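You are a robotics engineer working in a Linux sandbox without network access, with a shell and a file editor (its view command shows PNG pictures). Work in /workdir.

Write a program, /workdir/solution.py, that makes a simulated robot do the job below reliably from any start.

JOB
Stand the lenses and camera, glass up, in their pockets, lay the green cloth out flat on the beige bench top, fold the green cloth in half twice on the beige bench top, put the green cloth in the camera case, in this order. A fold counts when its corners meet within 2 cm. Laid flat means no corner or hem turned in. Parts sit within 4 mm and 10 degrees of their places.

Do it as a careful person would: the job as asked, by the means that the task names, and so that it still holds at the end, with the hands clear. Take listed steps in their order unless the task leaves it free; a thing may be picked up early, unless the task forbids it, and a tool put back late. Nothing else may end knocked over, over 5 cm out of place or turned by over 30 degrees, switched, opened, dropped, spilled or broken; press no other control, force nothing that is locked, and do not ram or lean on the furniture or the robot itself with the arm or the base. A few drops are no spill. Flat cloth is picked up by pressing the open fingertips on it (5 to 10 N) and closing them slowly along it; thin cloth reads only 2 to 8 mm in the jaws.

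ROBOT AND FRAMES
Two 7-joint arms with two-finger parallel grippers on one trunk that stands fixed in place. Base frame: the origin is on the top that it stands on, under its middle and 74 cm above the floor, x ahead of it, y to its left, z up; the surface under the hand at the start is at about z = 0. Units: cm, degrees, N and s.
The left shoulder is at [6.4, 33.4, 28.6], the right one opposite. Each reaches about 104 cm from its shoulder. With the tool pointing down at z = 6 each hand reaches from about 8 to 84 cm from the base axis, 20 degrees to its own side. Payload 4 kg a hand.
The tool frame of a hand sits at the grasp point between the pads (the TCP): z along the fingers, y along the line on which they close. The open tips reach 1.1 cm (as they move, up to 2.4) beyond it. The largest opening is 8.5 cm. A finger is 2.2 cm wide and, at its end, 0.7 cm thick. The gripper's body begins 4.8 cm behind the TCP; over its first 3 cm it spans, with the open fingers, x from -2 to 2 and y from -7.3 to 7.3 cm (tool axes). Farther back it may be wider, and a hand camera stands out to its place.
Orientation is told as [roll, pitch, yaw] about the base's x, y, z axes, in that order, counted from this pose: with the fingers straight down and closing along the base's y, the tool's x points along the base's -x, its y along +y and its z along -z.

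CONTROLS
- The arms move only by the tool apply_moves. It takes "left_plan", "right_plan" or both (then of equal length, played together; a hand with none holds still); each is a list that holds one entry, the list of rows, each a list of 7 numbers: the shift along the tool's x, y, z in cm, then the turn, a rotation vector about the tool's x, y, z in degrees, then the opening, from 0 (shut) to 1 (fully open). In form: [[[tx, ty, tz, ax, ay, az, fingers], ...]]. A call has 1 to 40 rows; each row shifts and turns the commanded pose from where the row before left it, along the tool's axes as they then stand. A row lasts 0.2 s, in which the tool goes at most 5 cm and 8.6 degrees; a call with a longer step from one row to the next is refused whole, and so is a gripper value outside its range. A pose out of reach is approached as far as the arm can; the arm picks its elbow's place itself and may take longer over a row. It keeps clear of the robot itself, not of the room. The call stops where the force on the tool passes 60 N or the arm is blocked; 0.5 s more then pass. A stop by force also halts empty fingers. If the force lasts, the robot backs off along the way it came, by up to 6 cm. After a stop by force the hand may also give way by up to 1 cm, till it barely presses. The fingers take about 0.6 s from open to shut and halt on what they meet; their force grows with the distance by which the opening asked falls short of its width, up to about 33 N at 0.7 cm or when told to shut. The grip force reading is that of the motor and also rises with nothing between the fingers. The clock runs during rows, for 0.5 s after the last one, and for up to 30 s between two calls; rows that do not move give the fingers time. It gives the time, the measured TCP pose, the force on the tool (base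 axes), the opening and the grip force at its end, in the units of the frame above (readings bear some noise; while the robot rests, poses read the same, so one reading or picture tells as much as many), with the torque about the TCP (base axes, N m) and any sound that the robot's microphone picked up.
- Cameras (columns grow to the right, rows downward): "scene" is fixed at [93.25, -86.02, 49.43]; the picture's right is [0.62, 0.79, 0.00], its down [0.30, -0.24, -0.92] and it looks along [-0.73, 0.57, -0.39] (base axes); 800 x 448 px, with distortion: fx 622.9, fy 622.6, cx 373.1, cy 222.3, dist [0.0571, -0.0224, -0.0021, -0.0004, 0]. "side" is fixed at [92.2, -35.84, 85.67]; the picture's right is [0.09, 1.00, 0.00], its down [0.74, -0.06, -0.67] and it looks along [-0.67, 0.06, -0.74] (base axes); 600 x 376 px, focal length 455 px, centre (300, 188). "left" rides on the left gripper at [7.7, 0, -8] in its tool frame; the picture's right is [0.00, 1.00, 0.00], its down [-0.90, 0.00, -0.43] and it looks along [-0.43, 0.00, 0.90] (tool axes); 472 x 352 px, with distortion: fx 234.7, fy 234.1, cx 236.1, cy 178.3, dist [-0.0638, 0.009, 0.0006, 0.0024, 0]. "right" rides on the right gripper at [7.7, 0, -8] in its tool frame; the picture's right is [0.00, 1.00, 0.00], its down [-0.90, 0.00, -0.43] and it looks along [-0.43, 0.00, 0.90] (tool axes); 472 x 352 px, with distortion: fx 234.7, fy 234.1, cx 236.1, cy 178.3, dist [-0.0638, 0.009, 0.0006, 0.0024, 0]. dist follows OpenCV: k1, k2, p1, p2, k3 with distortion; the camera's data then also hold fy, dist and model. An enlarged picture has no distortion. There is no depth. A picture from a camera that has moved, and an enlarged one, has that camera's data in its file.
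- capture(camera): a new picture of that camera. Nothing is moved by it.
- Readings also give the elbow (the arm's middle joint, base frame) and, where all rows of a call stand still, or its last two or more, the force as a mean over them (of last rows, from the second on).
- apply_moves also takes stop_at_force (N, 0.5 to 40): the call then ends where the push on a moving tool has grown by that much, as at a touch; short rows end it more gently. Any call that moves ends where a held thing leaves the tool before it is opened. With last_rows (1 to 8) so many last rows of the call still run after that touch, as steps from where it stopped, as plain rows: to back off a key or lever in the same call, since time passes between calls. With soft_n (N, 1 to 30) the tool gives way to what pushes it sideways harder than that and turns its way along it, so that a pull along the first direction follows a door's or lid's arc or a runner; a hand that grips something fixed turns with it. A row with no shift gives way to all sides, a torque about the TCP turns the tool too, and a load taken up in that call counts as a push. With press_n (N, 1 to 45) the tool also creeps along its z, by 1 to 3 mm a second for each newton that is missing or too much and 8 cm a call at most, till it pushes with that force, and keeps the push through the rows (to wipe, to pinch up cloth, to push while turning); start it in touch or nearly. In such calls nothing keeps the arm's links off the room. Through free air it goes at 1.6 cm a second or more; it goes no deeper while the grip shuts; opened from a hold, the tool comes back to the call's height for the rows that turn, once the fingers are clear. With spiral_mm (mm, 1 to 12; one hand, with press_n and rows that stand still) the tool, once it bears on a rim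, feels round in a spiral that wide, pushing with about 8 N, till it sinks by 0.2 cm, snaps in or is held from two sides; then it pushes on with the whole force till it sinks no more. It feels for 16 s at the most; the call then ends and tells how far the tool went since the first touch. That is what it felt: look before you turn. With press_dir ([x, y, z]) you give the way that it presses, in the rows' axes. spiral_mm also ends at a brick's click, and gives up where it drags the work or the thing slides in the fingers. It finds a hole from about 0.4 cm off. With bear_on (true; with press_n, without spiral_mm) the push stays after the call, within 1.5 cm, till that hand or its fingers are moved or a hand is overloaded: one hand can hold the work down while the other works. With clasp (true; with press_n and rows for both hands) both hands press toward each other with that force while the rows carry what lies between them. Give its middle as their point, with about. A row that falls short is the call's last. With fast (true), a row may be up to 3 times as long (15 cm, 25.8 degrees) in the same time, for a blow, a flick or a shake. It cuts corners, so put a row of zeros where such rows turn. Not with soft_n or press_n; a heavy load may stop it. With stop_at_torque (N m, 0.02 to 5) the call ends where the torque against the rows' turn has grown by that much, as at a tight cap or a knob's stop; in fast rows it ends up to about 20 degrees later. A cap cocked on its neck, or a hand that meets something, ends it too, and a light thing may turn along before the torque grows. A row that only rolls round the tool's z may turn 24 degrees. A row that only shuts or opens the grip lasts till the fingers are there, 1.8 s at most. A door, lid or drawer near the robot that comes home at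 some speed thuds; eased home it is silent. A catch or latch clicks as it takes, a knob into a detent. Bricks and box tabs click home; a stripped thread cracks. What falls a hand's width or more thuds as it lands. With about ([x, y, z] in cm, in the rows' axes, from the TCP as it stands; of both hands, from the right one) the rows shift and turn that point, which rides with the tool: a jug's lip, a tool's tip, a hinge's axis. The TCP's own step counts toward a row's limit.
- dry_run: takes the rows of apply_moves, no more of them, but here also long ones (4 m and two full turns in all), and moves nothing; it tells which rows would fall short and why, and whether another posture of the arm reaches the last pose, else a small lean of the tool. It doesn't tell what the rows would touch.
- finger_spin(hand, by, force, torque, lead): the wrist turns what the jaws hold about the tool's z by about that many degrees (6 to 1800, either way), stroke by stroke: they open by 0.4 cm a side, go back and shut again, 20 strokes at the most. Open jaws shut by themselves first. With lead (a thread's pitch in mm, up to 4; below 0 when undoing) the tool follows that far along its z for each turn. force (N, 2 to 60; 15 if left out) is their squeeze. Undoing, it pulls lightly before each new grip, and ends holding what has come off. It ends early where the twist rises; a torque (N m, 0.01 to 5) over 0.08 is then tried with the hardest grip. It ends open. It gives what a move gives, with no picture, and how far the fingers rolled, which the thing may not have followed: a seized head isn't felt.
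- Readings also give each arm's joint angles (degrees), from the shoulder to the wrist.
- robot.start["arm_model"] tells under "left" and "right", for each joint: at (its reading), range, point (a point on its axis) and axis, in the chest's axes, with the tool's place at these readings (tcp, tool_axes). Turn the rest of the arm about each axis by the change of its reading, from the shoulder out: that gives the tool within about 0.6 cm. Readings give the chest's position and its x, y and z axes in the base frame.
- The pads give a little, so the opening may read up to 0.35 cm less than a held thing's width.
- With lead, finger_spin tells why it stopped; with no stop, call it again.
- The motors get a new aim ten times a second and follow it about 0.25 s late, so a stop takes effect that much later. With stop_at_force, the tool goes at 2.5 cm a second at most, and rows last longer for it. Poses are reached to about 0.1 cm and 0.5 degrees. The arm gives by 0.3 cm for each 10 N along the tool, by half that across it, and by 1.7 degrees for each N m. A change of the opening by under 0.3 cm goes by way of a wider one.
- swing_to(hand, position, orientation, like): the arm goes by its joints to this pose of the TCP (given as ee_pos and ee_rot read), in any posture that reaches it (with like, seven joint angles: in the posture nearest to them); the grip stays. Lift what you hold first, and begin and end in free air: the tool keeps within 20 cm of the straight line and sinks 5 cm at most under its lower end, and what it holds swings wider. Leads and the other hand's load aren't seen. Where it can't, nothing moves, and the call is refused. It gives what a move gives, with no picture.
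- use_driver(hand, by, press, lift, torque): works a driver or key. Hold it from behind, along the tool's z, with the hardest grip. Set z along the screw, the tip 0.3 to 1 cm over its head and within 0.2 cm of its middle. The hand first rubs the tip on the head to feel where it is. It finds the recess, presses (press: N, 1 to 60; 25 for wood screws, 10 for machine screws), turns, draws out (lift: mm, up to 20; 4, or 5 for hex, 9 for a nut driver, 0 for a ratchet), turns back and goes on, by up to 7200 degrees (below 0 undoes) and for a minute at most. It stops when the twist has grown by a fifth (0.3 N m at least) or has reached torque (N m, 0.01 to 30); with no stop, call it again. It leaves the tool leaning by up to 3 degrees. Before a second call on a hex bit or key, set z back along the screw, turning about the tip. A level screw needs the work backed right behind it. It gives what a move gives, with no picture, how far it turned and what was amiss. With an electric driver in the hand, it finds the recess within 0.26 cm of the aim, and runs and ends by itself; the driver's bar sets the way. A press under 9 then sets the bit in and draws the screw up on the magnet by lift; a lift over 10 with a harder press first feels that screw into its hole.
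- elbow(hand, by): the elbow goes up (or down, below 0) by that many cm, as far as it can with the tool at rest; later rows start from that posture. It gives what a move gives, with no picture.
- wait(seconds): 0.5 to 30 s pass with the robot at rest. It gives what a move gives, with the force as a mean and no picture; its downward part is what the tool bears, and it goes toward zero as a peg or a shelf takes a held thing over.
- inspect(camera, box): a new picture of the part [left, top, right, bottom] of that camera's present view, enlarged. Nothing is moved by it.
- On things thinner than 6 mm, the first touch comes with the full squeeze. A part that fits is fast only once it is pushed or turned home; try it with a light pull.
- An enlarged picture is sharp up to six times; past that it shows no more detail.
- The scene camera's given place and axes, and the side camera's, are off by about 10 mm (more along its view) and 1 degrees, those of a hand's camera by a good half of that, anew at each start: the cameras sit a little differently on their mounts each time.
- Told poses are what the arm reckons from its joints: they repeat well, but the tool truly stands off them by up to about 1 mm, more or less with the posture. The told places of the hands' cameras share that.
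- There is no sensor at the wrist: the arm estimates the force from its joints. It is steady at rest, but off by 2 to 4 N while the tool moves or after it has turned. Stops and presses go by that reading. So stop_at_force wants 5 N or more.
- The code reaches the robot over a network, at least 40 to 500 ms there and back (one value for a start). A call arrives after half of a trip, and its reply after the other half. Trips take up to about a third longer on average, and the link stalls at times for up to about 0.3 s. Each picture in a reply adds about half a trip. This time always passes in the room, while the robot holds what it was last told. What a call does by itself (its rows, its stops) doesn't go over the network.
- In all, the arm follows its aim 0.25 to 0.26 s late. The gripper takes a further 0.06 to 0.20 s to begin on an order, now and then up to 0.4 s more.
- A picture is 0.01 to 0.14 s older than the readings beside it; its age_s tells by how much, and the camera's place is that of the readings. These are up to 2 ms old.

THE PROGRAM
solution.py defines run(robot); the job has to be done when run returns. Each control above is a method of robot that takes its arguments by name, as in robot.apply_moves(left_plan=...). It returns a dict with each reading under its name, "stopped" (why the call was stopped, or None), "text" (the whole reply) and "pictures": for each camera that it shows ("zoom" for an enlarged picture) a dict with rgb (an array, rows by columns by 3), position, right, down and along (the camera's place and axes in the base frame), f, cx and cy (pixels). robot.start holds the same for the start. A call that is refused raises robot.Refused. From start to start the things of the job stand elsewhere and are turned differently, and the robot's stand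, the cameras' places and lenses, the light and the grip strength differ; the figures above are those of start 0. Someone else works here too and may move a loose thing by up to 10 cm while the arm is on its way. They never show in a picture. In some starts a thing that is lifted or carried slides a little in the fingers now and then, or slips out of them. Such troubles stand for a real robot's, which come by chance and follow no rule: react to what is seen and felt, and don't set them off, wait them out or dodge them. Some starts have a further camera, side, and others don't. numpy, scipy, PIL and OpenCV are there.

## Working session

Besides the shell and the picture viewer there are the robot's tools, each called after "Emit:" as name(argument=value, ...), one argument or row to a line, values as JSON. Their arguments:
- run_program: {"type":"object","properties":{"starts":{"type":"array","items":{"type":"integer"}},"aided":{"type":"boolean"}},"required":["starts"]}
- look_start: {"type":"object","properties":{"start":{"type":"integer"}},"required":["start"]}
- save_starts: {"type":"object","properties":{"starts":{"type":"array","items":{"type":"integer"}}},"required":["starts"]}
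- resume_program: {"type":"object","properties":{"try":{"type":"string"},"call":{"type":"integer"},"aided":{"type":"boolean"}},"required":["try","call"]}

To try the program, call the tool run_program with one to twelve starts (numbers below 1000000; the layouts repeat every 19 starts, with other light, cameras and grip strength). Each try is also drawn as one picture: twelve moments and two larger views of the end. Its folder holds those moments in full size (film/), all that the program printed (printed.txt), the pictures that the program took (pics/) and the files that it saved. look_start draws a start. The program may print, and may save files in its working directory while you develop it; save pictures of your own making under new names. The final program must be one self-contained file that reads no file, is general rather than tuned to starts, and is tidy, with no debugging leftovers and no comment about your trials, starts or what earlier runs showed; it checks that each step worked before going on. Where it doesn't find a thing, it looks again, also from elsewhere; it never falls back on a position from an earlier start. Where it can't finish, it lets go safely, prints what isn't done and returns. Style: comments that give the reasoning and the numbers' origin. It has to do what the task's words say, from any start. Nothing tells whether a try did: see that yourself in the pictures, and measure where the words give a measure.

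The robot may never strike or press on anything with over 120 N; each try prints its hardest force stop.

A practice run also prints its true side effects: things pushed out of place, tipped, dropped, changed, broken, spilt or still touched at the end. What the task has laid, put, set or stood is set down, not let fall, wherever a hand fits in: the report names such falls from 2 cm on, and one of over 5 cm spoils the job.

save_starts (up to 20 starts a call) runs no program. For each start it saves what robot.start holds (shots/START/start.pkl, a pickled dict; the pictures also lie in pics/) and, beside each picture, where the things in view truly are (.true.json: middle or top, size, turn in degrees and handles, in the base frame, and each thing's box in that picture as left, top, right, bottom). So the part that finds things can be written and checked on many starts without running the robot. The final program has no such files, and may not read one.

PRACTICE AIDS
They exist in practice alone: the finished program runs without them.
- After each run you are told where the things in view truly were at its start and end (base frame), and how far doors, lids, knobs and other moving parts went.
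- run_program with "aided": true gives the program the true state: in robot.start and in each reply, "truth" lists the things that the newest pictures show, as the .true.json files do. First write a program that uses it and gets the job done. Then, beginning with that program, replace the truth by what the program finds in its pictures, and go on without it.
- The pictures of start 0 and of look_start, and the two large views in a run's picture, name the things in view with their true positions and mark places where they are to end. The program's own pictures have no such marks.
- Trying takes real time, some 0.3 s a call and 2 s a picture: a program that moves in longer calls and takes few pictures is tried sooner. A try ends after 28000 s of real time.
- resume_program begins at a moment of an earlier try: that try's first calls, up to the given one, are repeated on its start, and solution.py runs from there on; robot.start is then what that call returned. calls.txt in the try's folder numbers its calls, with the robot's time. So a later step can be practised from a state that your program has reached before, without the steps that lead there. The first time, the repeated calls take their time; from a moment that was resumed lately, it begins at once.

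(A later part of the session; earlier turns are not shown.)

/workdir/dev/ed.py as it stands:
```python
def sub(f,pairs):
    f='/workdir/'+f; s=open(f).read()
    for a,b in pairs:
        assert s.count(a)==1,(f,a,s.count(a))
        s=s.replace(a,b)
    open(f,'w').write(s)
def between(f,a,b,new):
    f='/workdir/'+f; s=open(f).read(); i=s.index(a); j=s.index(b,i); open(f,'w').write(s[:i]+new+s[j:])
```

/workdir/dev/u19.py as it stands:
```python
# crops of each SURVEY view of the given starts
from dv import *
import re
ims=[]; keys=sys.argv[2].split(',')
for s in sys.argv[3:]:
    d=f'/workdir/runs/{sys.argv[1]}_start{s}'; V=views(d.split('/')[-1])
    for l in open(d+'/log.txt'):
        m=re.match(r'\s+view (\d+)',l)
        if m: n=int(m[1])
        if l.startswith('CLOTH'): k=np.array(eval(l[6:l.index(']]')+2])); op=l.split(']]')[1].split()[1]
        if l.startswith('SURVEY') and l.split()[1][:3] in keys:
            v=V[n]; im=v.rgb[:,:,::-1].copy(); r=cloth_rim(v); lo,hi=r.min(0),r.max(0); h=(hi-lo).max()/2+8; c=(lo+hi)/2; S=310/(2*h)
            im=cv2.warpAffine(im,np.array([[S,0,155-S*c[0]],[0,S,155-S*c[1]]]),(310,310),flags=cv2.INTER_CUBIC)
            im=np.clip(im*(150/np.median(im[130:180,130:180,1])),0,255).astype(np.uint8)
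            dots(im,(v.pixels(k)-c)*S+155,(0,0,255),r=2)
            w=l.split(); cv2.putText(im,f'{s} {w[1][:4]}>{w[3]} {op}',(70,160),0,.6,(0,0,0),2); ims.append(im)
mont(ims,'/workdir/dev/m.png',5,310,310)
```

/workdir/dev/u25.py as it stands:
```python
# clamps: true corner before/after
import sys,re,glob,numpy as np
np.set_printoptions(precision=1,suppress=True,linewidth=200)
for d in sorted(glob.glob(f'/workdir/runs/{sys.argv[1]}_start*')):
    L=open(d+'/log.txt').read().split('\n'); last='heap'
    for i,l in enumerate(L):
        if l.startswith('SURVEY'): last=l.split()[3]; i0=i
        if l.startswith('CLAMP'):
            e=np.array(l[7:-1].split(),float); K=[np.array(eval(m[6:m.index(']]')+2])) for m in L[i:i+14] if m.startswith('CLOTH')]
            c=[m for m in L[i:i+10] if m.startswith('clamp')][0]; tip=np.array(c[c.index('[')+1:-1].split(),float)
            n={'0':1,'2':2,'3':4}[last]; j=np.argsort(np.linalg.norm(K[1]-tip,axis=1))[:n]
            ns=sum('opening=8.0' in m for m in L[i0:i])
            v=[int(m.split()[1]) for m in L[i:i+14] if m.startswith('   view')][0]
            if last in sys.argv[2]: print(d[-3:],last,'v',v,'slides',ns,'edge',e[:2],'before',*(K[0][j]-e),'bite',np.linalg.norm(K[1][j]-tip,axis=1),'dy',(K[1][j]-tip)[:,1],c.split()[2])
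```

Emit:
run_program(
  starts=[124,125,126,127,128,129,130,136,138,139,142,135],
  aided=true,
)

```text
start 124: the program ran to its end; ended at 976 s after 412 calls; force stops 0; side effects: none; picture: runs/023_start124/film.png
truly, at the start (base frame, cm): silver lens middle [47.6, 13.6, 2.4], turned -94.0 degrees; black lens middle [38.4, 7.1, 3.6], turned 174.0 degrees; gold lens middle [52.4, 10.8, 3.0], turned -122.0 degrees; blue camera middle [33.6, 14.6, 2.4], turned -169.0 degrees; green cloth middle [24.9, -75.2, 1.8], its own corners [[23.6, -84.9, 0.1], [15.5, -78.7, 0.1], [34.7, -73.0, 0.1], [26.4, -82.2, 0.2]], 24% lying open; beige bench top top [16.5, -19.5, 0.0], turned 90.0 degrees; camera case top [39.9, -9.0, 1.3], turned 90.0 degrees; camera kit board middle [36.5, -4.5, 0.5], turned 90.0 degrees; camera case middle [36.5, -9.0, 2.2], turned 90.0 degrees
truly, at the end (base frame, cm): silver lens middle [24.8, -17.4, 3.6], turned -71.0 degrees; black lens middle [25.0, -11.8, 4.4], turned 84.0 degrees; gold lens middle [24.9, -6.2, 3.8], turned -174.0 degrees; blue camera middle [25.0, -0.7, 3.7], turned -90.0 degrees; green cloth middle [38.9, -9.5, 1.7], its own corners [[33.1, -1.1, 3.2], [33.3, -0.3, 2.3], [31.1, -0.2, 1.4], [30.9, -1.1, 1.4]], 26% lying open; beige bench top top [16.5, -19.5, 0.0], turned 90.0 degrees; camera case top [39.9, -9.0, 1.3], turned 90.0 degrees; camera case middle [36.5, -9.0, 2.2], turned 90.0 degrees; camera kit board middle [36.5, -4.5, 0.5], turned 90.0 degrees

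start 125: the program ran to its end; ended at 925 s after 388 calls; force stops 0; side effects: none; picture: runs/023_start125/film.png
truly, at the start (base frame, cm): silver lens middle [39.0, 8.5, 2.8], turned 85.0 degrees; black lens middle [25.1, 7.3, 3.6], turned 90.0 degrees; gold lens middle [48.8, 11.4, 3.0], turned -37.0 degrees; blue camera middle [28.1, 22.4, 2.0], turned -46.0 degrees; green cloth middle [27.0, -72.6, 2.0], its own corners [[26.6, -82.1, 0.1], [17.3, -76.5, 0.1], [34.3, -68.1, 0.1], [28.7, -77.9, 1.4]], 24% lying open; beige bench top top [16.5, -19.5, 0.0], turned 90.0 degrees; camera case top [39.9, -9.0, 1.3], turned 90.0 degrees; camera kit board middle [36.5, -4.5, 0.5], turned 90.0 degrees; camera case middle [36.5, -9.0, 2.2], turned 90.0 degrees
truly, at the end (base frame, cm): silver lens middle [25.0, -17.3, 3.6], turned -58.0 degrees; black lens middle [25.0, -11.7, 4.4], turned -15.0 degrees; gold lens middle [25.0, -6.2, 3.8], turned -128.0 degrees; blue camera middle [24.9, -0.7, 3.7], turned -89.0 degrees; green cloth middle [39.4, -8.6, 1.6], its own corners [[31.2, 0.0, 2.0], [31.8, -0.2, 1.9], [30.8, -0.9, 1.4], [30.6, -1.0, 2.0]], 26% lying open; beige bench top top [16.5, -19.5, 0.0], turned 90.0 degrees; camera case top [39.9, -9.0, 1.3], turned 90.0 degrees

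start 126: the program ran to its end; ended at 897 s after 339 calls; force stops 0; side effects: none; picture: runs/023_start126/film.png
truly, at the start (base frame, cm): silver lens middle [54.5, 43.1, 1.9], turned 120.0 degrees; black lens middle [25.1, 37.3, 3.6], turned 90.0 degrees; gold lens middle [35.1, 43.8, 2.1], turned -87.0 degrees; blue camera middle [42.2, 43.6, 2.5], turned -40.0 degrees; green cloth middle [28.9, -43.8, 1.8], its own corners [[25.2, -51.5, 0.1], [18.7, -43.2, 0.5], [36.4, -43.7, 1.6], [31.1, -51.4, 0.1]], 22% lying open; beige bench top top [16.5, 10.5, 0.0], turned 90.0 degrees; camera case top [39.9, 21.0, 1.3], turned 90.0 degrees; camera kit board middle [36.5, 25.5, 0.5], turned 90.0 degrees; camera case middle [36.5, 21.0, 2.2], turned 90.0 degrees
truly, at the end (base frame, cm): silver lens middle [24.9, 12.7, 3.6], turned 74.0 degrees; black lens middle [25.0, 18.2, 4.4], turned 65.0 degrees; gold lens middle [24.9, 23.8, 3.8], turned -167.0 degrees; blue camera middle [24.9, 29.3, 3.7], turned -90.0 degrees; green cloth middle [38.9, 21.7, 1.7], its own corners [[30.7, 29.4, 1.4], [31.7, 30.5, 2.0], [31.3, 30.4, 1.9], [30.4, 29.7, 1.5]], 26% lying open; beige bench top top [16.5, 10.5, 0.0], turned 90.0 degrees; camera case top [39.9, 21.0, 1.3], turned 90.0 degrees; camera case middle [36.5, 21.0, 2.2], turned 90.0 degrees; camera kit board middle [36.5, 25.5, 0.5], turned 90.0 degrees

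start 127: the program ran to its end; ended at 1112 s after 425 calls; force stops 0; side effects: none; picture: runs/023_start127/film.png
truly, at the start (base frame, cm): silver lens middle [43.8, 13.5, 2.4], turned 6.0 degrees; black lens middle [47.2, 5.7, 3.6], turned 176.0 degrees; gold lens middle [51.5, 10.7, 3.0], turned 46.0 degrees; blue camera middle [29.3, 22.9, 2.0], turned -13.0 degrees; green cloth middle [28.3, -78.8, 2.0], its own corners [[24.3, -89.9, 0.1], [18.5, -78.2, 0.2], [39.1, -76.5, 1.3], [33.1, -85.4, 0.3]], 20% lying open; beige bench top top [16.5, -19.5, 0.0], turned 90.0 degrees; camera case top [39.9, -9.0, 1.3], turned 90.0 degrees; camera kit board middle [36.5, -4.5, 0.5], turned 90.0 degrees; camera case middle [36.5, -9.0, 2.2], turned 90.0 degrees
truly, at the end (base frame, cm): silver lens middle [24.9, -17.4, 3.6], turned -144.0 degrees; black lens middle [24.9, -11.8, 4.4], turned 169.0 degrees; gold lens middle [25.0, -6.2, 3.8], turned -43.0 degrees; blue camera middle [24.9, -0.6, 3.7], turned -90.0 degrees; green cloth middle [39.7, -8.8, 1.7], its own corners [[30.7, -0.6, 1.8], [32.4, 0.2, 1.4], [33.5, -1.7, 3.1], [31.0, -0.9, 1.6]], 26% lying open; beige bench top top [16.5, -19.5, 0.0], turned 90.0 degrees; camera case top [39.9, -9.0, 1.3], turned 90.0 degrees; camera case middle [36.5, -9.0, 2.2], turned 90.0 degrees; camera kit board middle [36.5, -4.5, 0.5], turned 90.0 degrees

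start 128: the program ran to its end; ended at 698 s after 285 calls; force stops 0; side effects: none; picture: runs/023_start128/film.png
truly, at the start (base frame, cm): silver lens middle [37.6, 44.4, 1.9], turned 56.0 degrees; black lens middle [35.5, 51.7, 2.7], turned -39.0 degrees; gold lens middle [55.9, 33.6, 2.1], turned -158.0 degrees; blue camera middle [29.3, 36.7, 2.9], turned -99.0 degrees; green cloth middle [22.5, -39.7, 1.8], its own corners [[22.8, -47.0, 0.1], [13.5, -44.0, 0.1], [30.1, -31.0, 0.1], [26.9, -45.6, 0.2]], 24% lying open; beige bench top top [16.5, 10.5, 0.0], turned 90.0 degrees; camera case top [39.9, 21.0, 1.3], turned 90.0 degrees; camera kit board middle [36.5, 25.5, 0.5], turned 90.0 degrees; camera case middle [36.5, 21.0, 2.2], turned 90.0 degrees
truly, at the end (base frame, cm): silver lens middle [24.9, 12.7, 3.6], turned -22.0 degrees; black lens middle [24.9, 18.3, 4.4], turned -119.0 degrees; gold lens middle [24.9, 23.8, 3.8], turned 92.0 degrees; blue camera middle [25.0, 29.4, 3.7], turned -90.0 degrees; green cloth middle [39.6, 21.2, 1.6], its own corners [[31.6, 29.9, 2.0], [31.0, 29.2, 1.4], [31.2, 29.3, 1.4], [31.5, 30.0, 2.1]], 26% lying open; beige bench top top [16.5, 10.5, 0.0], turned 90.0 degrees; camera case top [39.9, 21.0, 1.3], turned 90.0 degrees

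start 129: the program ran to its end; ended at 1064 s after 452 calls; force stops 0; side effects: none; picture: runs/023_start129/film.png
truly, at the start (base frame, cm): silver lens middle [40.5, 16.1, 1.8], turned -5.0 degrees; black lens middle [48.2, 15.6, 1.4], turned 178.0 degrees; gold lens middle [31.3, 18.9, 2.1], turned -9.0 degrees; blue camera middle [47.0, 6.6, 2.9], turned -83.0 degrees; green cloth middle [24.3, -77.2, 1.7], its own corners [[18.1, -83.1, 0.1], [13.9, -72.8, 0.4], [39.1, -76.5, 0.3], [22.7, -84.1, 0.9]], 24% lying open; beige bench top top [16.5, -19.5, 0.0], turned 90.0 degrees; camera case top [39.9, -9.0, 1.3], turned 90.0 degrees; camera kit board middle [36.5, -4.5, 0.5], turned 90.0 degrees; camera case middle [36.5, -9.0, 2.2], turned 90.0 degrees
truly, at the end (base frame, cm): silver lens middle [24.9, -17.3, 3.6], turned 139.0 degrees; black lens middle [24.9, -11.8, 4.4], turned 139.0 degrees; gold lens middle [24.9, -6.2, 3.8], turned -39.0 degrees; blue camera middle [24.9, -0.6, 3.7], turned 91.0 degrees; green cloth middle [39.5, -8.8, 1.6], its own corners [[32.3, 0.5, 1.5], [32.4, 0.1, 2.4], [31.6, -0.1, 1.4], [31.1, -0.4, 2.4]], 26% lying open; beige bench top top [16.5, -19.5, 0.0], turned 90.0 degrees; camera case top [39.9, -9.0, 1.3], turned 90.0 degrees

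start 130: the program ran to its end; ended at 556 s after 249 calls; force stops 0; side effects: none; picture: runs/023_start130/film.png
truly, at the start (base frame, cm): silver lens middle [52.8, 6.8, 2.8], turned -36.0 degrees; black lens middle [55.6, 14.6, 2.7], turned 106.0 degrees; gold lens middle [39.6, 18.0, 2.1], turned 3.0 degrees; blue camera middle [46.3, 11.4, 2.9], turned 93.0 degrees; green cloth middle [18.4, -73.6, 1.9], its own corners [[19.6, -81.5, 0.1], [9.5, -78.8, 0.7], [25.3, -67.5, 0.1], [24.6, -78.9, 0.1]], 23% lying open; beige bench top top [16.5, -19.5, 0.0], turned 90.0 degrees; camera case top [39.9, -9.0, 1.3], turned 90.0 degrees; camera kit board middle [36.5, -4.5, 0.5], turned 90.0 degrees; camera case middle [36.5, -9.0, 2.2], turned 90.0 degrees
truly, at the end (base frame, cm): silver lens middle [25.0, -17.3, 3.6], turned -72.0 degrees; black lens middle [25.0, -11.8, 4.4], turned 6.0 degrees; gold lens middle [24.9, -6.3, 3.8], turned 49.0 degrees; blue camera middle [25.0, -0.6, 3.7], turned 90.0 degrees; green cloth middle [39.6, -9.0, 1.6], its own corners [[32.1, -0.1, 2.8], [32.1, -1.8, 1.3], [31.4, -1.0, 2.7], [32.0, -0.5, 2.7]], 26% lying open; beige bench top top [16.5, -19.5, 0.0], turned 90.0 degrees; camera case top [39.9, -9.0, 1.3], turned 90.0 degrees

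start 136: the program ran to its end; ended at 1016 s after 421 calls; force stops 0; side effects: none; picture: runs/023_start136/film.png
truly, at the start (base frame, cm): silver lens middle [53.9, 49.9, 1.9], turned -162.0 degrees; black lens middle [36.7, 40.5, 3.6], turned -156.0 degrees; gold lens middle [31.6, 35.6, 3.0], turned 71.0 degrees; blue camera middle [42.8, 44.6, 2.4], turned -61.0 degrees; green cloth middle [23.2, -37.6, 2.0], its own corners [[19.7, -47.1, 0.1], [14.1, -37.3, 0.2], [32.0, -37.2, 0.1], [25.2, -44.0, 0.1]], 22% lying open; beige bench top top [16.5, 10.5, 0.0], turned 90.0 degrees; camera case top [39.9, 21.0, 1.3], turned 90.0 degrees; camera kit board middle [36.5, 25.5, 0.5], turned 90.0 degrees; camera case middle [36.5, 21.0, 2.2], turned 90.0 degrees
truly, at the end (base frame, cm): silver lens middle [24.9, 12.7, 3.6], turned -171.0 degrees; black lens middle [24.9, 18.2, 4.4], turned 147.0 degrees; gold lens middle [25.0, 23.8, 3.8], turned 92.0 degrees; blue camera middle [24.9, 29.4, 3.7], turned -90.0 degrees; green cloth middle [39.8, 21.4, 1.6], its own corners [[31.8, 29.9, 1.6], [30.8, 29.2, 2.1], [31.1, 29.1, 1.4], [31.9, 29.8, 1.7]], 27% lying open; beige bench top top [16.5, 10.5, 0.0], turned 90.0 degrees; camera case top [39.9, 21.0, 1.3], turned 90.0 degrees

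start 138: the program ran to its end; ended at 1000 s after 404 calls; force stops 0; side effects: none; picture: runs/023_start138/film.png
truly, at the start (base frame, cm): silver lens middle [45.8, 10.8, 2.8], turned 53.0 degrees; black lens middle [27.7, 6.5, 3.6], turned -69.0 degrees; gold lens middle [54.3, 6.0, 2.1], turned 79.0 degrees; blue camera middle [29.8, 21.2, 2.0], turned 48.0 degrees; green cloth middle [21.8, -78.6, 2.0], its own corners [[21.3, -86.5, 0.1], [12.6, -82.6, 1.3], [27.6, -73.3, 0.3], [23.6, -85.8, 0.1]], 19% lying open; beige bench top top [16.5, -19.5, 0.0], turned 90.0 degrees; camera case top [39.9, -9.0, 1.3], turned 90.0 degrees; camera kit board middle [36.5, -4.5, 0.5], turned 90.0 degrees; camera case middle [36.5, -9.0, 2.2], turned 90.0 degrees
truly, at the end (base frame, cm): silver lens middle [25.0, -17.3, 3.6], turned 41.0 degrees; black lens middle [25.0, -11.8, 4.4], turned -164.0 degrees; gold lens middle [24.9, -6.2, 3.8], turned 43.0 degrees; blue camera middle [25.0, -0.7, 3.7], turned 90.0 degrees; green cloth middle [36.6, -41.7, 0.2], its own corners [[54.0, -59.2, 0.1], [21.9, -57.8, 2.5], [24.3, -25.1, 1.1], [53.8, -24.1, 0.5]], 92% lying open; beige bench top top [16.5, -19.5, 0.0], turned 90.0 degrees; camera case top [39.9, -9.0, 1.3], turned 90.0 degrees; camera kit board middle [36.5, -4.5, 0.5], turned 90.0 degrees; camera case middle [36.5, -9.0, 2.2], turned 90.0 degrees

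start 139: the program ran to its end; ended at 1062 s after 427 calls; force stops 0; side effects: none; picture: runs/023_start139/film.png
truly, at the start (base frame, cm): silver lens middle [44.6, 14.4, 1.9], turned 19.0 degrees; black lens middle [51.6, 14.8, 1.4], turned -175.0 degrees; gold lens middle [33.3, 14.7, 1.1], turned -179.0 degrees; blue camera middle [55.5, 5.9, 2.0], turned 180.0 degrees; green cloth middle [28.1, -74.6, 1.9], its own corners [[26.9, -81.3, 0.1], [18.8, -74.3, 0.1], [39.7, -71.5, 0.1], [30.5, -81.5, 0.2]], 22% lying open; beige bench top top [16.5, -19.5, 0.0], turned 90.0 degrees; camera case top [39.9, -9.0, 1.3], turned 90.0 degrees; camera kit board middle [36.5, -4.5, 0.5], turned 90.0 degrees; camera case middle [36.5, -9.0, 2.2], turned 90.0 degrees
truly, at the end (base frame, cm): silver lens middle [24.9, -17.4, 3.6], turned 50.0 degrees; black lens middle [25.0, -11.8, 4.4], turned 22.0 degrees; gold lens middle [24.9, -6.3, 3.8], turned -127.0 degrees; blue camera middle [24.9, -0.6, 3.7], turned 90.0 degrees; green cloth middle [39.1, -9.2, 1.8], its own corners [[30.9, -0.9, 1.4], [33.4, -1.4, 1.6], [32.1, 0.2, 2.4], [31.2, -0.8, 1.4]], 25% lying open; beige bench top top [16.5, -19.5, 0.0], turned 90.0 degrees; camera case top [39.9, -9.0, 1.3], turned 90.0 degrees; camera case middle [36.5, -9.0, 2.2], turned 90.0 degrees; camera kit board middle [36.5, -4.5, 0.5], turned 90.0 degrees

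start 142: the program ran to its end; ended at 849 s after 359 calls; force stops 0; side effects: none; picture: runs/023_start142/film.png
truly, at the start (base frame, cm): silver lens middle [40.1, 47.8, 1.9], turned 0.0 degrees; black lens middle [35.3, 44.7, 1.4], turned 0.0 degrees; gold lens middle [36.4, 54.1, 2.1], turned 20.0 degrees; blue camera middle [55.5, 36.3, 2.4], turned -109.0 degrees; green cloth middle [24.8, -38.3, 1.6], its own corners [[21.4, -46.1, 0.1], [14.0, -38.5, 1.0], [39.0, -30.8, 0.1], [25.1, -45.9, 0.3]], 28% lying open; beige bench top top [16.5, 10.5, 0.0], turned 90.0 degrees; camera case top [39.9, 21.0, 1.3], turned 90.0 degrees; camera case middle [36.5, 21.0, 2.2], turned 90.0 degrees; camera kit board middle [36.5, 25.5, 0.5], turned 90.0 degrees
truly, at the end (base frame, cm): silver lens middle [24.9, 12.7, 3.6], turned -82.0 degrees; black lens middle [24.9, 18.2, 4.4], turned -91.0 degrees; gold lens middle [24.9, 23.8, 3.8], turned -17.0 degrees; blue camera middle [24.9, 29.3, 3.7], turned -90.0 degrees; green cloth middle [30.9, -39.1, 0.2], its own corners [[53.6, -50.8, 0.7], [19.1, -50.6, 1.1], [17.0, -20.0, 2.2], [21.0, -51.2, 0.5]], 51% lying open; beige bench top top [16.5, 10.5, 0.0], turned 90.0 degrees; camera case top [39.9, 21.0, 1.3], turned 90.0 degrees; camera case middle [36.5, 21.0, 2.2], turned 90.0 degrees; camera kit board middle [36.5, 25.5, 0.5], turned 90.0 degrees

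start 135: the program ran to its end; ended at 533 s after 238 calls; force stops 0; side effects: none; picture: runs/023_start135/film.png
truly, at the start (base frame, cm): silver lens middle [42.5, 14.3, 1.9], turned -89.0 degrees; black lens middle [38.0, 8.0, 3.6], turned -99.0 degrees; gold lens middle [54.9, 10.7, 2.1], turned 26.0 degrees; blue camera middle [34.6, 19.2, 2.0], turned 90.0 degrees; green cloth middle [24.6, -73.0, 1.5], its own corners [[24.4, -80.4, 0.1], [15.1, -78.6, 0.1], [33.2, -68.0, 0.1], [28.7, -79.7, 0.2]], 25% lying open; beige bench top top [16.5, -19.5, 0.0], turned 90.0 degrees; camera case top [39.9, -9.0, 1.3], turned 90.0 degrees; camera kit board middle [36.5, -4.5, 0.5], turned 90.0 degrees; camera case middle [36.5, -9.0, 2.2], turned 90.0 degrees
truly, at the end (base frame, cm): silver lens middle [24.8, -17.3, 3.6], turned -95.0 degrees; black lens middle [24.9, -11.7, 4.4], turned -113.0 degrees; gold lens middle [25.0, -6.2, 3.8], turned -109.0 degrees; blue camera middle [24.9, -0.7, 3.7], turned 91.0 degrees; green cloth middle [39.2, -8.8, 1.6], its own corners [[30.7, -0.3, 1.5], [31.8, -0.2, 1.4], [31.7, 0.4, 1.7], [31.8, 0.3, 1.6]], 26% lying open; beige bench top top [16.5, -19.5, 0.0], turned 90.0 degrees; camera case top [39.9, -9.0, 1.3], turned 90.0 degrees
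```

```bash
cd /workdir/dev; cp -r ../src src_023; python3 sum.py 023; python3 u25.py 023 0 | cut -c1-110; python3 u25.py 023 2 | cut -c1-140
```

```text
124 [heap>0 0.24] R t65 t66 ?the cloth can't be go t69 L s40 a108 C.15 s32 [shak>1 0.99] !FORCED [turn>1 0.98] L R [halv>2 0.51 m0.4] C.2 L [quar>3 0.26 m1.4] C.32 [pack>0 0.27 m1.7] R t101 !the cloth's tail can't be got hol [shak>0 0.15] R t114 L s32 a114 !the lowest point wasn't the next [shak>0 0.26] R R t98 l L s40 a101 C.15 s29 [shak>0 0.92] L r R [lay_>1 0.99] L R [halv>2 0.51 m0.9] C.2 L [quar>3 0.27 m3.5] C.32 [pack>0 0.26 m2.8]
125 [heap>0 0.24] R t61 t61 ^ ^ L s40 a99 ^ C.17 s30 [shak>0 0.94] L r ^ L R [lay_>0 0.98] ^ l R ^ L [lay_>1 0.99] L R [halv>2 0.52 m1.3] C.2 l l L [quar>3 0.26 m1.7] !FORCED R t104 L s40 a99 C.17 s32 [shak>0 0.97] l R l L [lay_>1 0.99] L R [halv>2 0.51 m1.2] C.2 ^ L [quar>3 0.26 m1.3] C.32 [pack>4 0.26 m1.4] END
126 [heap>0 0.22] R t85 l L s40 a107 C.17 s33 [shak>1 0.97] !FORCED [turn>1 0.98] L R [halv>2 0.51 m0.3] C.2 ^ L [quar>0 0.26 m2.0] R t100 !the cloth's tail can't be got hol [shak>0 0.19] R t97 l L s40 a101 C.17 s31 [shak>1 0.98] L R [halv>2 0.51 m0.7] C.2 ^ L [quar>3 0.26 m1.4] C.33 [pack>0 0.26 m1.6]
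127 !the blue camera isn't where it wa [heap>0 0.2] R t54 ^ L s40 a107 C.16 s32 [shak>1 0.99] L R [halv>2 0.51 m0.5] C.2 L [quar>3 0.26 m2.0] !FORCED R t103 !the cloth's tail can't be got hol [shak>0 0.2] R t108 L s40 a109 C.16 s30 [shak>0 0.84] [turn>0 0.82] L R [lay_>0 0.95] R t89 L L s39 a100 C.16 s28 [shak>0 0.92] L R [lay_>1 0.98] L R [halv>2 0.51 m3.1] C.2 L [quar>3 0.27 m3.8] C.32 [pack>0 0.26 m3.3]
128 [heap>0 0.24] R t82 t81 l l ?the fingers get no fi t94 L s40 a109 C.16 s29 [shak>0 0.92] ^ l r l R ^ ^ L [lay_>0 0.91] L R [lay_>1 0.99] L R [halv>2 0.51 m0.4] C.19 ^ L [quar>3 0.26 m1.2] C.32 [pack>4 0.26 m1.2] END
129 !the silver lens isn't where it wa !stopped in row 14 (left hand): th !the blue camera has turned in the [heap>0 0.24] ^ R t96 L ^ L s40 a109 C.16 s32 [shak>1 0.98] L R [halv>2 0.51 m0.6] C.19 L [quar>3 0.26 m1.3] !FORCED R t129 !the cloth's tail can't be got hol [shak>0 0.12] R t109 t112 t114 L L s40 a115 C.16 s32 [shak>1 0.98] L R [halv>2 0.51 m0.9] C.19 L [quar>3 0.26 m1.6] C.32 [pack>4 0.26 m1.7] END
130 [heap>0 0.23] ^ R t95 L s40 a109 ^ C.15 s31 [shak>0 0.96] ^ l r l R ^ L [lay_>1 0.98] L R [halv>2 0.51 m1.3] C.2 ^ L [quar>3 0.26 m1.2] C.32 [pack>4 0.26 m2.3] END
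135 [heap>0 0.25] R t85 t84 l ^ L s40 a102 C.21 s33 [shak>1 0.98] !FORCED [turn>1 0.98] ^ L R [halv>2 0.5 m1.2] C.21 ^ L [quar>3 0.26 m1.0] C.32 [pack>4 0.26 m1.3] END
136 !the silver lens isn't where it wa !stopped in row 7 (left hand): the [heap>0 0.22] ^ R t96 l L s40 a108 ^ C.12 s31 [shak>0 0.83] [turn>0 0.84] ^ ^ l R ^ l ^ L [lay_>1 0.97] L R [halv>2 0.5 m1.2] C.21 L [quar>0 0.26 m1.7] R t107 !the cloth's tail can't be got hol [shak>0 0.2] ^ R t106 L s40 a107 C.16 s31 [shak>0 0.98] ^ L R [lay_>1 0.99] L R [halv>2 0.51 m0.6] C.21 ^ L [quar>3 0.26 m1.1] C.32 [pack>4 0.27 m1.3] END
138 [heap>0 0.19] R t95 l L s40 a100 C.15 s31 [shak>0 0.95] l R l L [lay_>0 0.97] L R [lay_>1 0.96] L R [halv>2 0.51 m2.1] C.19 L [quar>3 0.24 m3.4] !FORCED R t101 !the cloth's tail can't be got hol [shak>0 0.18] R t99 ^ L(13) s40 a116 C.15 s31 [shak>1 0.97] L R [halv>2 0.5 m0.8] C.19 L [quar>3 0.26 m1.9] C.31 [pack>0 0.27 m2.3] R t109 L s34 a102 C.15 s32 [shak>0 0.92]
139 !the silver lens isn't where it wa [heap>0 0.22] R t86 l L s40 a111 ^ C.2 s32 [shak>0 0.84] L R [lay_>1 0.97] L R [halv>2 0.51 m1.5] C.2 L [quar>3 0.26 m1.9] C.36 [pack>0 0.26 m2.6] R t105 L s39 !the cloth has slipped out. [shak>0 0.28] R t90 L s40 a107 C.16 s31 [shak>0 0.95] L R R [lay_>1 0.98] ^ L R [halv>2 0.51 m1.4] ^ C.2 ^ ^ L [quar>3 0.26 m2.4] C.36 [pack>0 0.25 m2.6]
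142 [heap>0 0.28] R t97 l L s40 a110 C.0 !the corner isn't in the fingers. [shak>0 0.34] R t115 L s40 a102 !the corner doesn't come to hang o [shak>0 0.3] R t98 l L s40 a99 !the corner doesn't come to hang o [shak>0 0.35] R t105 t105 l L s40 a104 C.0 !the corner isn't in the fingers. [shak>0 0.39] R t95 !the cloth's tail can't be got hol [shak>0 0.18] ^ R t95 L s40 a118 C.2 s32 [shak>0 0.51]
124 0 v 53 slides 1 edge [ 57.4 -41.1] before [ 2.4  0.5 -1.8] bite [2.5] dy [0.4] 0.15
124 0 v 87 slides 1 edge [ 57.4 -40.5] before [ 2.4  0.7 -1.5] bite [1.4] dy [0.4] 0.15
125 0 v 52 slides 1 edge [ 57.2 -41.1] before [ 2.4  0.8 -2.2] bite [3.] dy [0.7] 0.17
126 0 v 52 slides 1 edge [ 57.2 -39.7] before [ 2.5 -0.5  0.1] bite [0.9] dy [-0.3] 0.17
126 0 v 75 slides 1 edge [ 57.2 -38.4] before [ 2.4 -0.1 -1.9] bite [2.] dy [0.1] 0.17
127 0 v 60 slides 1 edge [ 57.2 -41.5] before [ 2.6  0.4 -1.9] bite [2.8] dy [0.2] 0.16
127 0 v 83 slides 1 edge [ 57.2 -40.6] before [ 2.3  0.8 -0.5] bite [2.4] dy [1.] 0.16
127 0 v 95 slides 1 edge [ 57.2 -40.6] before [ 2.1  1.  -1.2] bite [2.3] dy [1.1] 0.16
128 0 v 54 slides 1 edge [ 57.4 -34.9] before [ 2.6  0.6 -1.2] bite [1.9] dy [0.5] 0.16
129 0 v 85 slides 1 edge [ 57.4 -41.4] before [ 2.8  0.1 -1.2] bite [0.2] dy [-0.] 0.16
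129 0 v 110 slides 1 edge [ 57.4 -40.5] before [ 2.2 -0.2 -1.8] bite [2.2] dy [-0.2] 0.16
130 0 v 52 slides 1 edge [ 57.6 -40.8] before [ 2.6  0.4 -1.3] bite [0.5] dy [0.3] 0.15
135 0 v 52 slides 1 edge [ 57.4 -41.6] before [ 2.4  1.6 -2.8] bite [2.8] dy [1.2] 0.21
136 0 v 62 slides 1 edge [ 57.4 -35.6] before [2.  0.4 0. ] bite [0.7] dy [0.4] 0.12
136 0 v 88 slides 1 edge [ 57.4 -37.5] before [-0.7  1.5  0.1] bite [2.1] dy [1.5] 0.16
138 0 v 52 slides 1 edge [ 57.4 -40.2] before [ 2.4  0.6 -0.4] bite [1.5] dy [0.5] 0.15
138 0 v 80 slides 1 edge [ 57.4 -40.9] before [ 2.5  0.1 -0.7] bite [1.9] dy [0.1] 0.15
138 0 v 104 slides 1 edge [ 57.4 -41.2] before [ 0.9  0.2 -2.7] bite [0.5] dy [0.3] 0.15
139 0 v 61 slides 1 edge [ 57.6 -41.3] before [ 2.4  0.3 -2.1] bite [0.7] dy [0.6] 0.2
139 0 v 93 slides 1 edge [ 57.6 -40.6] before [2.6 0.3 0.1] bite [1.2] dy [0.5] 0.16
142 0 v 53 slides 1 edge [ 57.2 -35.8] before [1.8 0.6 0.3] bite [0.5] dy [0.5] 0.0
142 0 v 76 slides 1 edge [ 57.2 -35.4] before [1.8 0.6 0.4] bite [0.6] dy [0.6] 0.0
142 0 v 88 slides 1 edge [ 57.2 -39.5] before [ 2.3 -1.5 -0.3] bite [1.8] dy [-1.4] 0.2
124 2 v 61 slides 1 edge [ 57.4 -36.6] before [ 2.9 -0.4 -1. ] [ 3.  -0.3 -1. ] bite [2.2 3.1] dy [-0.4 -0.3] 0.2
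124 2 v 97 slides 1 edge [ 57.4 -35.9] before [ 2.7 -0.7 -1.3] [ 2.8 -0.4  0.4] bite [0.8 1.1] dy [-0.6  0.8] 0.2
125 2 v 65 slides 1 edge [ 57.2 -36.3] before [ 3.2 -0.1  0. ] [ 2.1 -0.6  0.2] bite [2.5 2.5] dy [-0.2 -0.6] 0.2
125 2 v 87 slides 1 edge [ 57.2 -36.5] before [ 3.  -0.1 -1. ] [ 2.  -0.8 -0.7] bite [2.3 2.3] dy [-0.4 -1.1] 0.2
126 2 v 60 slides 1 edge [ 57.2 -28.7] before [ 2.7 -0.2 -0.7] [ 3.1 -0.2 -0.4] bite [2.  2.7] dy [-0.3 -0.5] 0.2
126 2 v 82 slides 1 edge [ 57.2 -29.4] before [ 2.7 -0.  -1.6] [ 2.3 -0.3 -1. ] bite [2.6 3. ] dy [-0.2 -0.6] 0.2
127 2 v 67 slides 1 edge [ 57.2 -36.4] before [ 3.1 -0.8 -0.2] [ 2.8 -0.3 -1.1] bite [1.2 1.4] dy [-0.1 -0.1] 0.2
127 2 v 105 slides 1 edge [ 57.2 -35.7] before [ 2.3 -0.1  2. ] [ 2.  -0.8 -1.6] bite [0.8 1.8] dy [ 0.5 -0.4] 0.2
128 2 v 67 slides 1 edge [ 57.4 -28.8] before [ 3.1 -0.3 -1. ] [ 2.9 -0.4 -0.5] bite [2.5 3. ] dy [-0.7 -0.6] 0.19
129 2 v 92 slides 1 edge [ 57.4 -36.1] before [ 2.  -0.3 -1.8] [ 2.9 -0.5 -0.7] bite [2.5 3.2] dy [-0.3 -0.6] 0.19
129 2 v 117 slides 1 edge [ 57.4 -37. ] before [ 2.5 -0.4 -1.2] [ 3.2 -0.4 -0.1] bite [2.  2.8] dy [-0.7 -0.8] 0.19
130 2 v 62 slides 1 edge [ 57.6 -36.3] before [ 2.  -0.3 -2. ] [ 3.2 -0.4 -0.2] bite [1.8 2.5] dy [-0.6 -0.6] 0.2
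135 2 v 60 slides 1 edge [ 57.4 -36.1] before [ 3.  -0.  -0.9] [ 3.   0.2 -0.8] bite [2.2 3. ] dy [-0.2 -0.1] 0.21
136 2 v 73 slides 1 edge [ 57.4 -28.6] before [ 2.8  0.4 -1.2] [ 2.9 -0.8 -0.4] bite [2.3 2.9] dy [ 0.6 -0.9] 0.21
136 2 v 98 slides 1 edge [ 57.4 -29.1] before [ 3.  -0.2 -0.7] [ 2.7 -0.4 -0.5] bite [2.1 2.5] dy [-0.5 -0.5] 0.21
138 2 v 65 slides 1 edge [ 57.4 -36.4] before [ 1.7 -0.4  1.9] [ 3.3 -0.1 -0.4] bite [1.3 2.4] dy [-0.7 -0.5] 0.19
138 2 v 87 slides 1 edge [ 57.4 -36.1] before [ 3.  -0.3  0.1] [ 3.1 -0.1  0.3] bite [2.2 3.3] dy [-0.2 -0. ] 0.19
139 2 v 71 slides 1 edge [ 57.6 -36.4] before [ 1.9 -0.2 -2.2] [ 3.  -0.2 -0.5] bite [1.9 3.2] dy [-0.2 -0.2] 0.2
139 2 v 103 slides 1 edge [ 57.6 -37.1] before [ 1.6 -0.6 -1.3] [ 3.2 -0.1  0.5] bite [0.3 2.8] dy [-0.3 -0.6] 0.2
```

```bash
cd /workdir/dev; sed -i 's/mont(ims,.*/mont([cv2.resize(i,(260,260),interpolation=cv2.INTER_AREA) for i in ims],"\/workdir\/dev\/m.png",6,260,260)/' u19.py; python3 u19.py 023 sha,lay,tur 124 125 126 127 128 129 130 135
```

```text
(no output)
```

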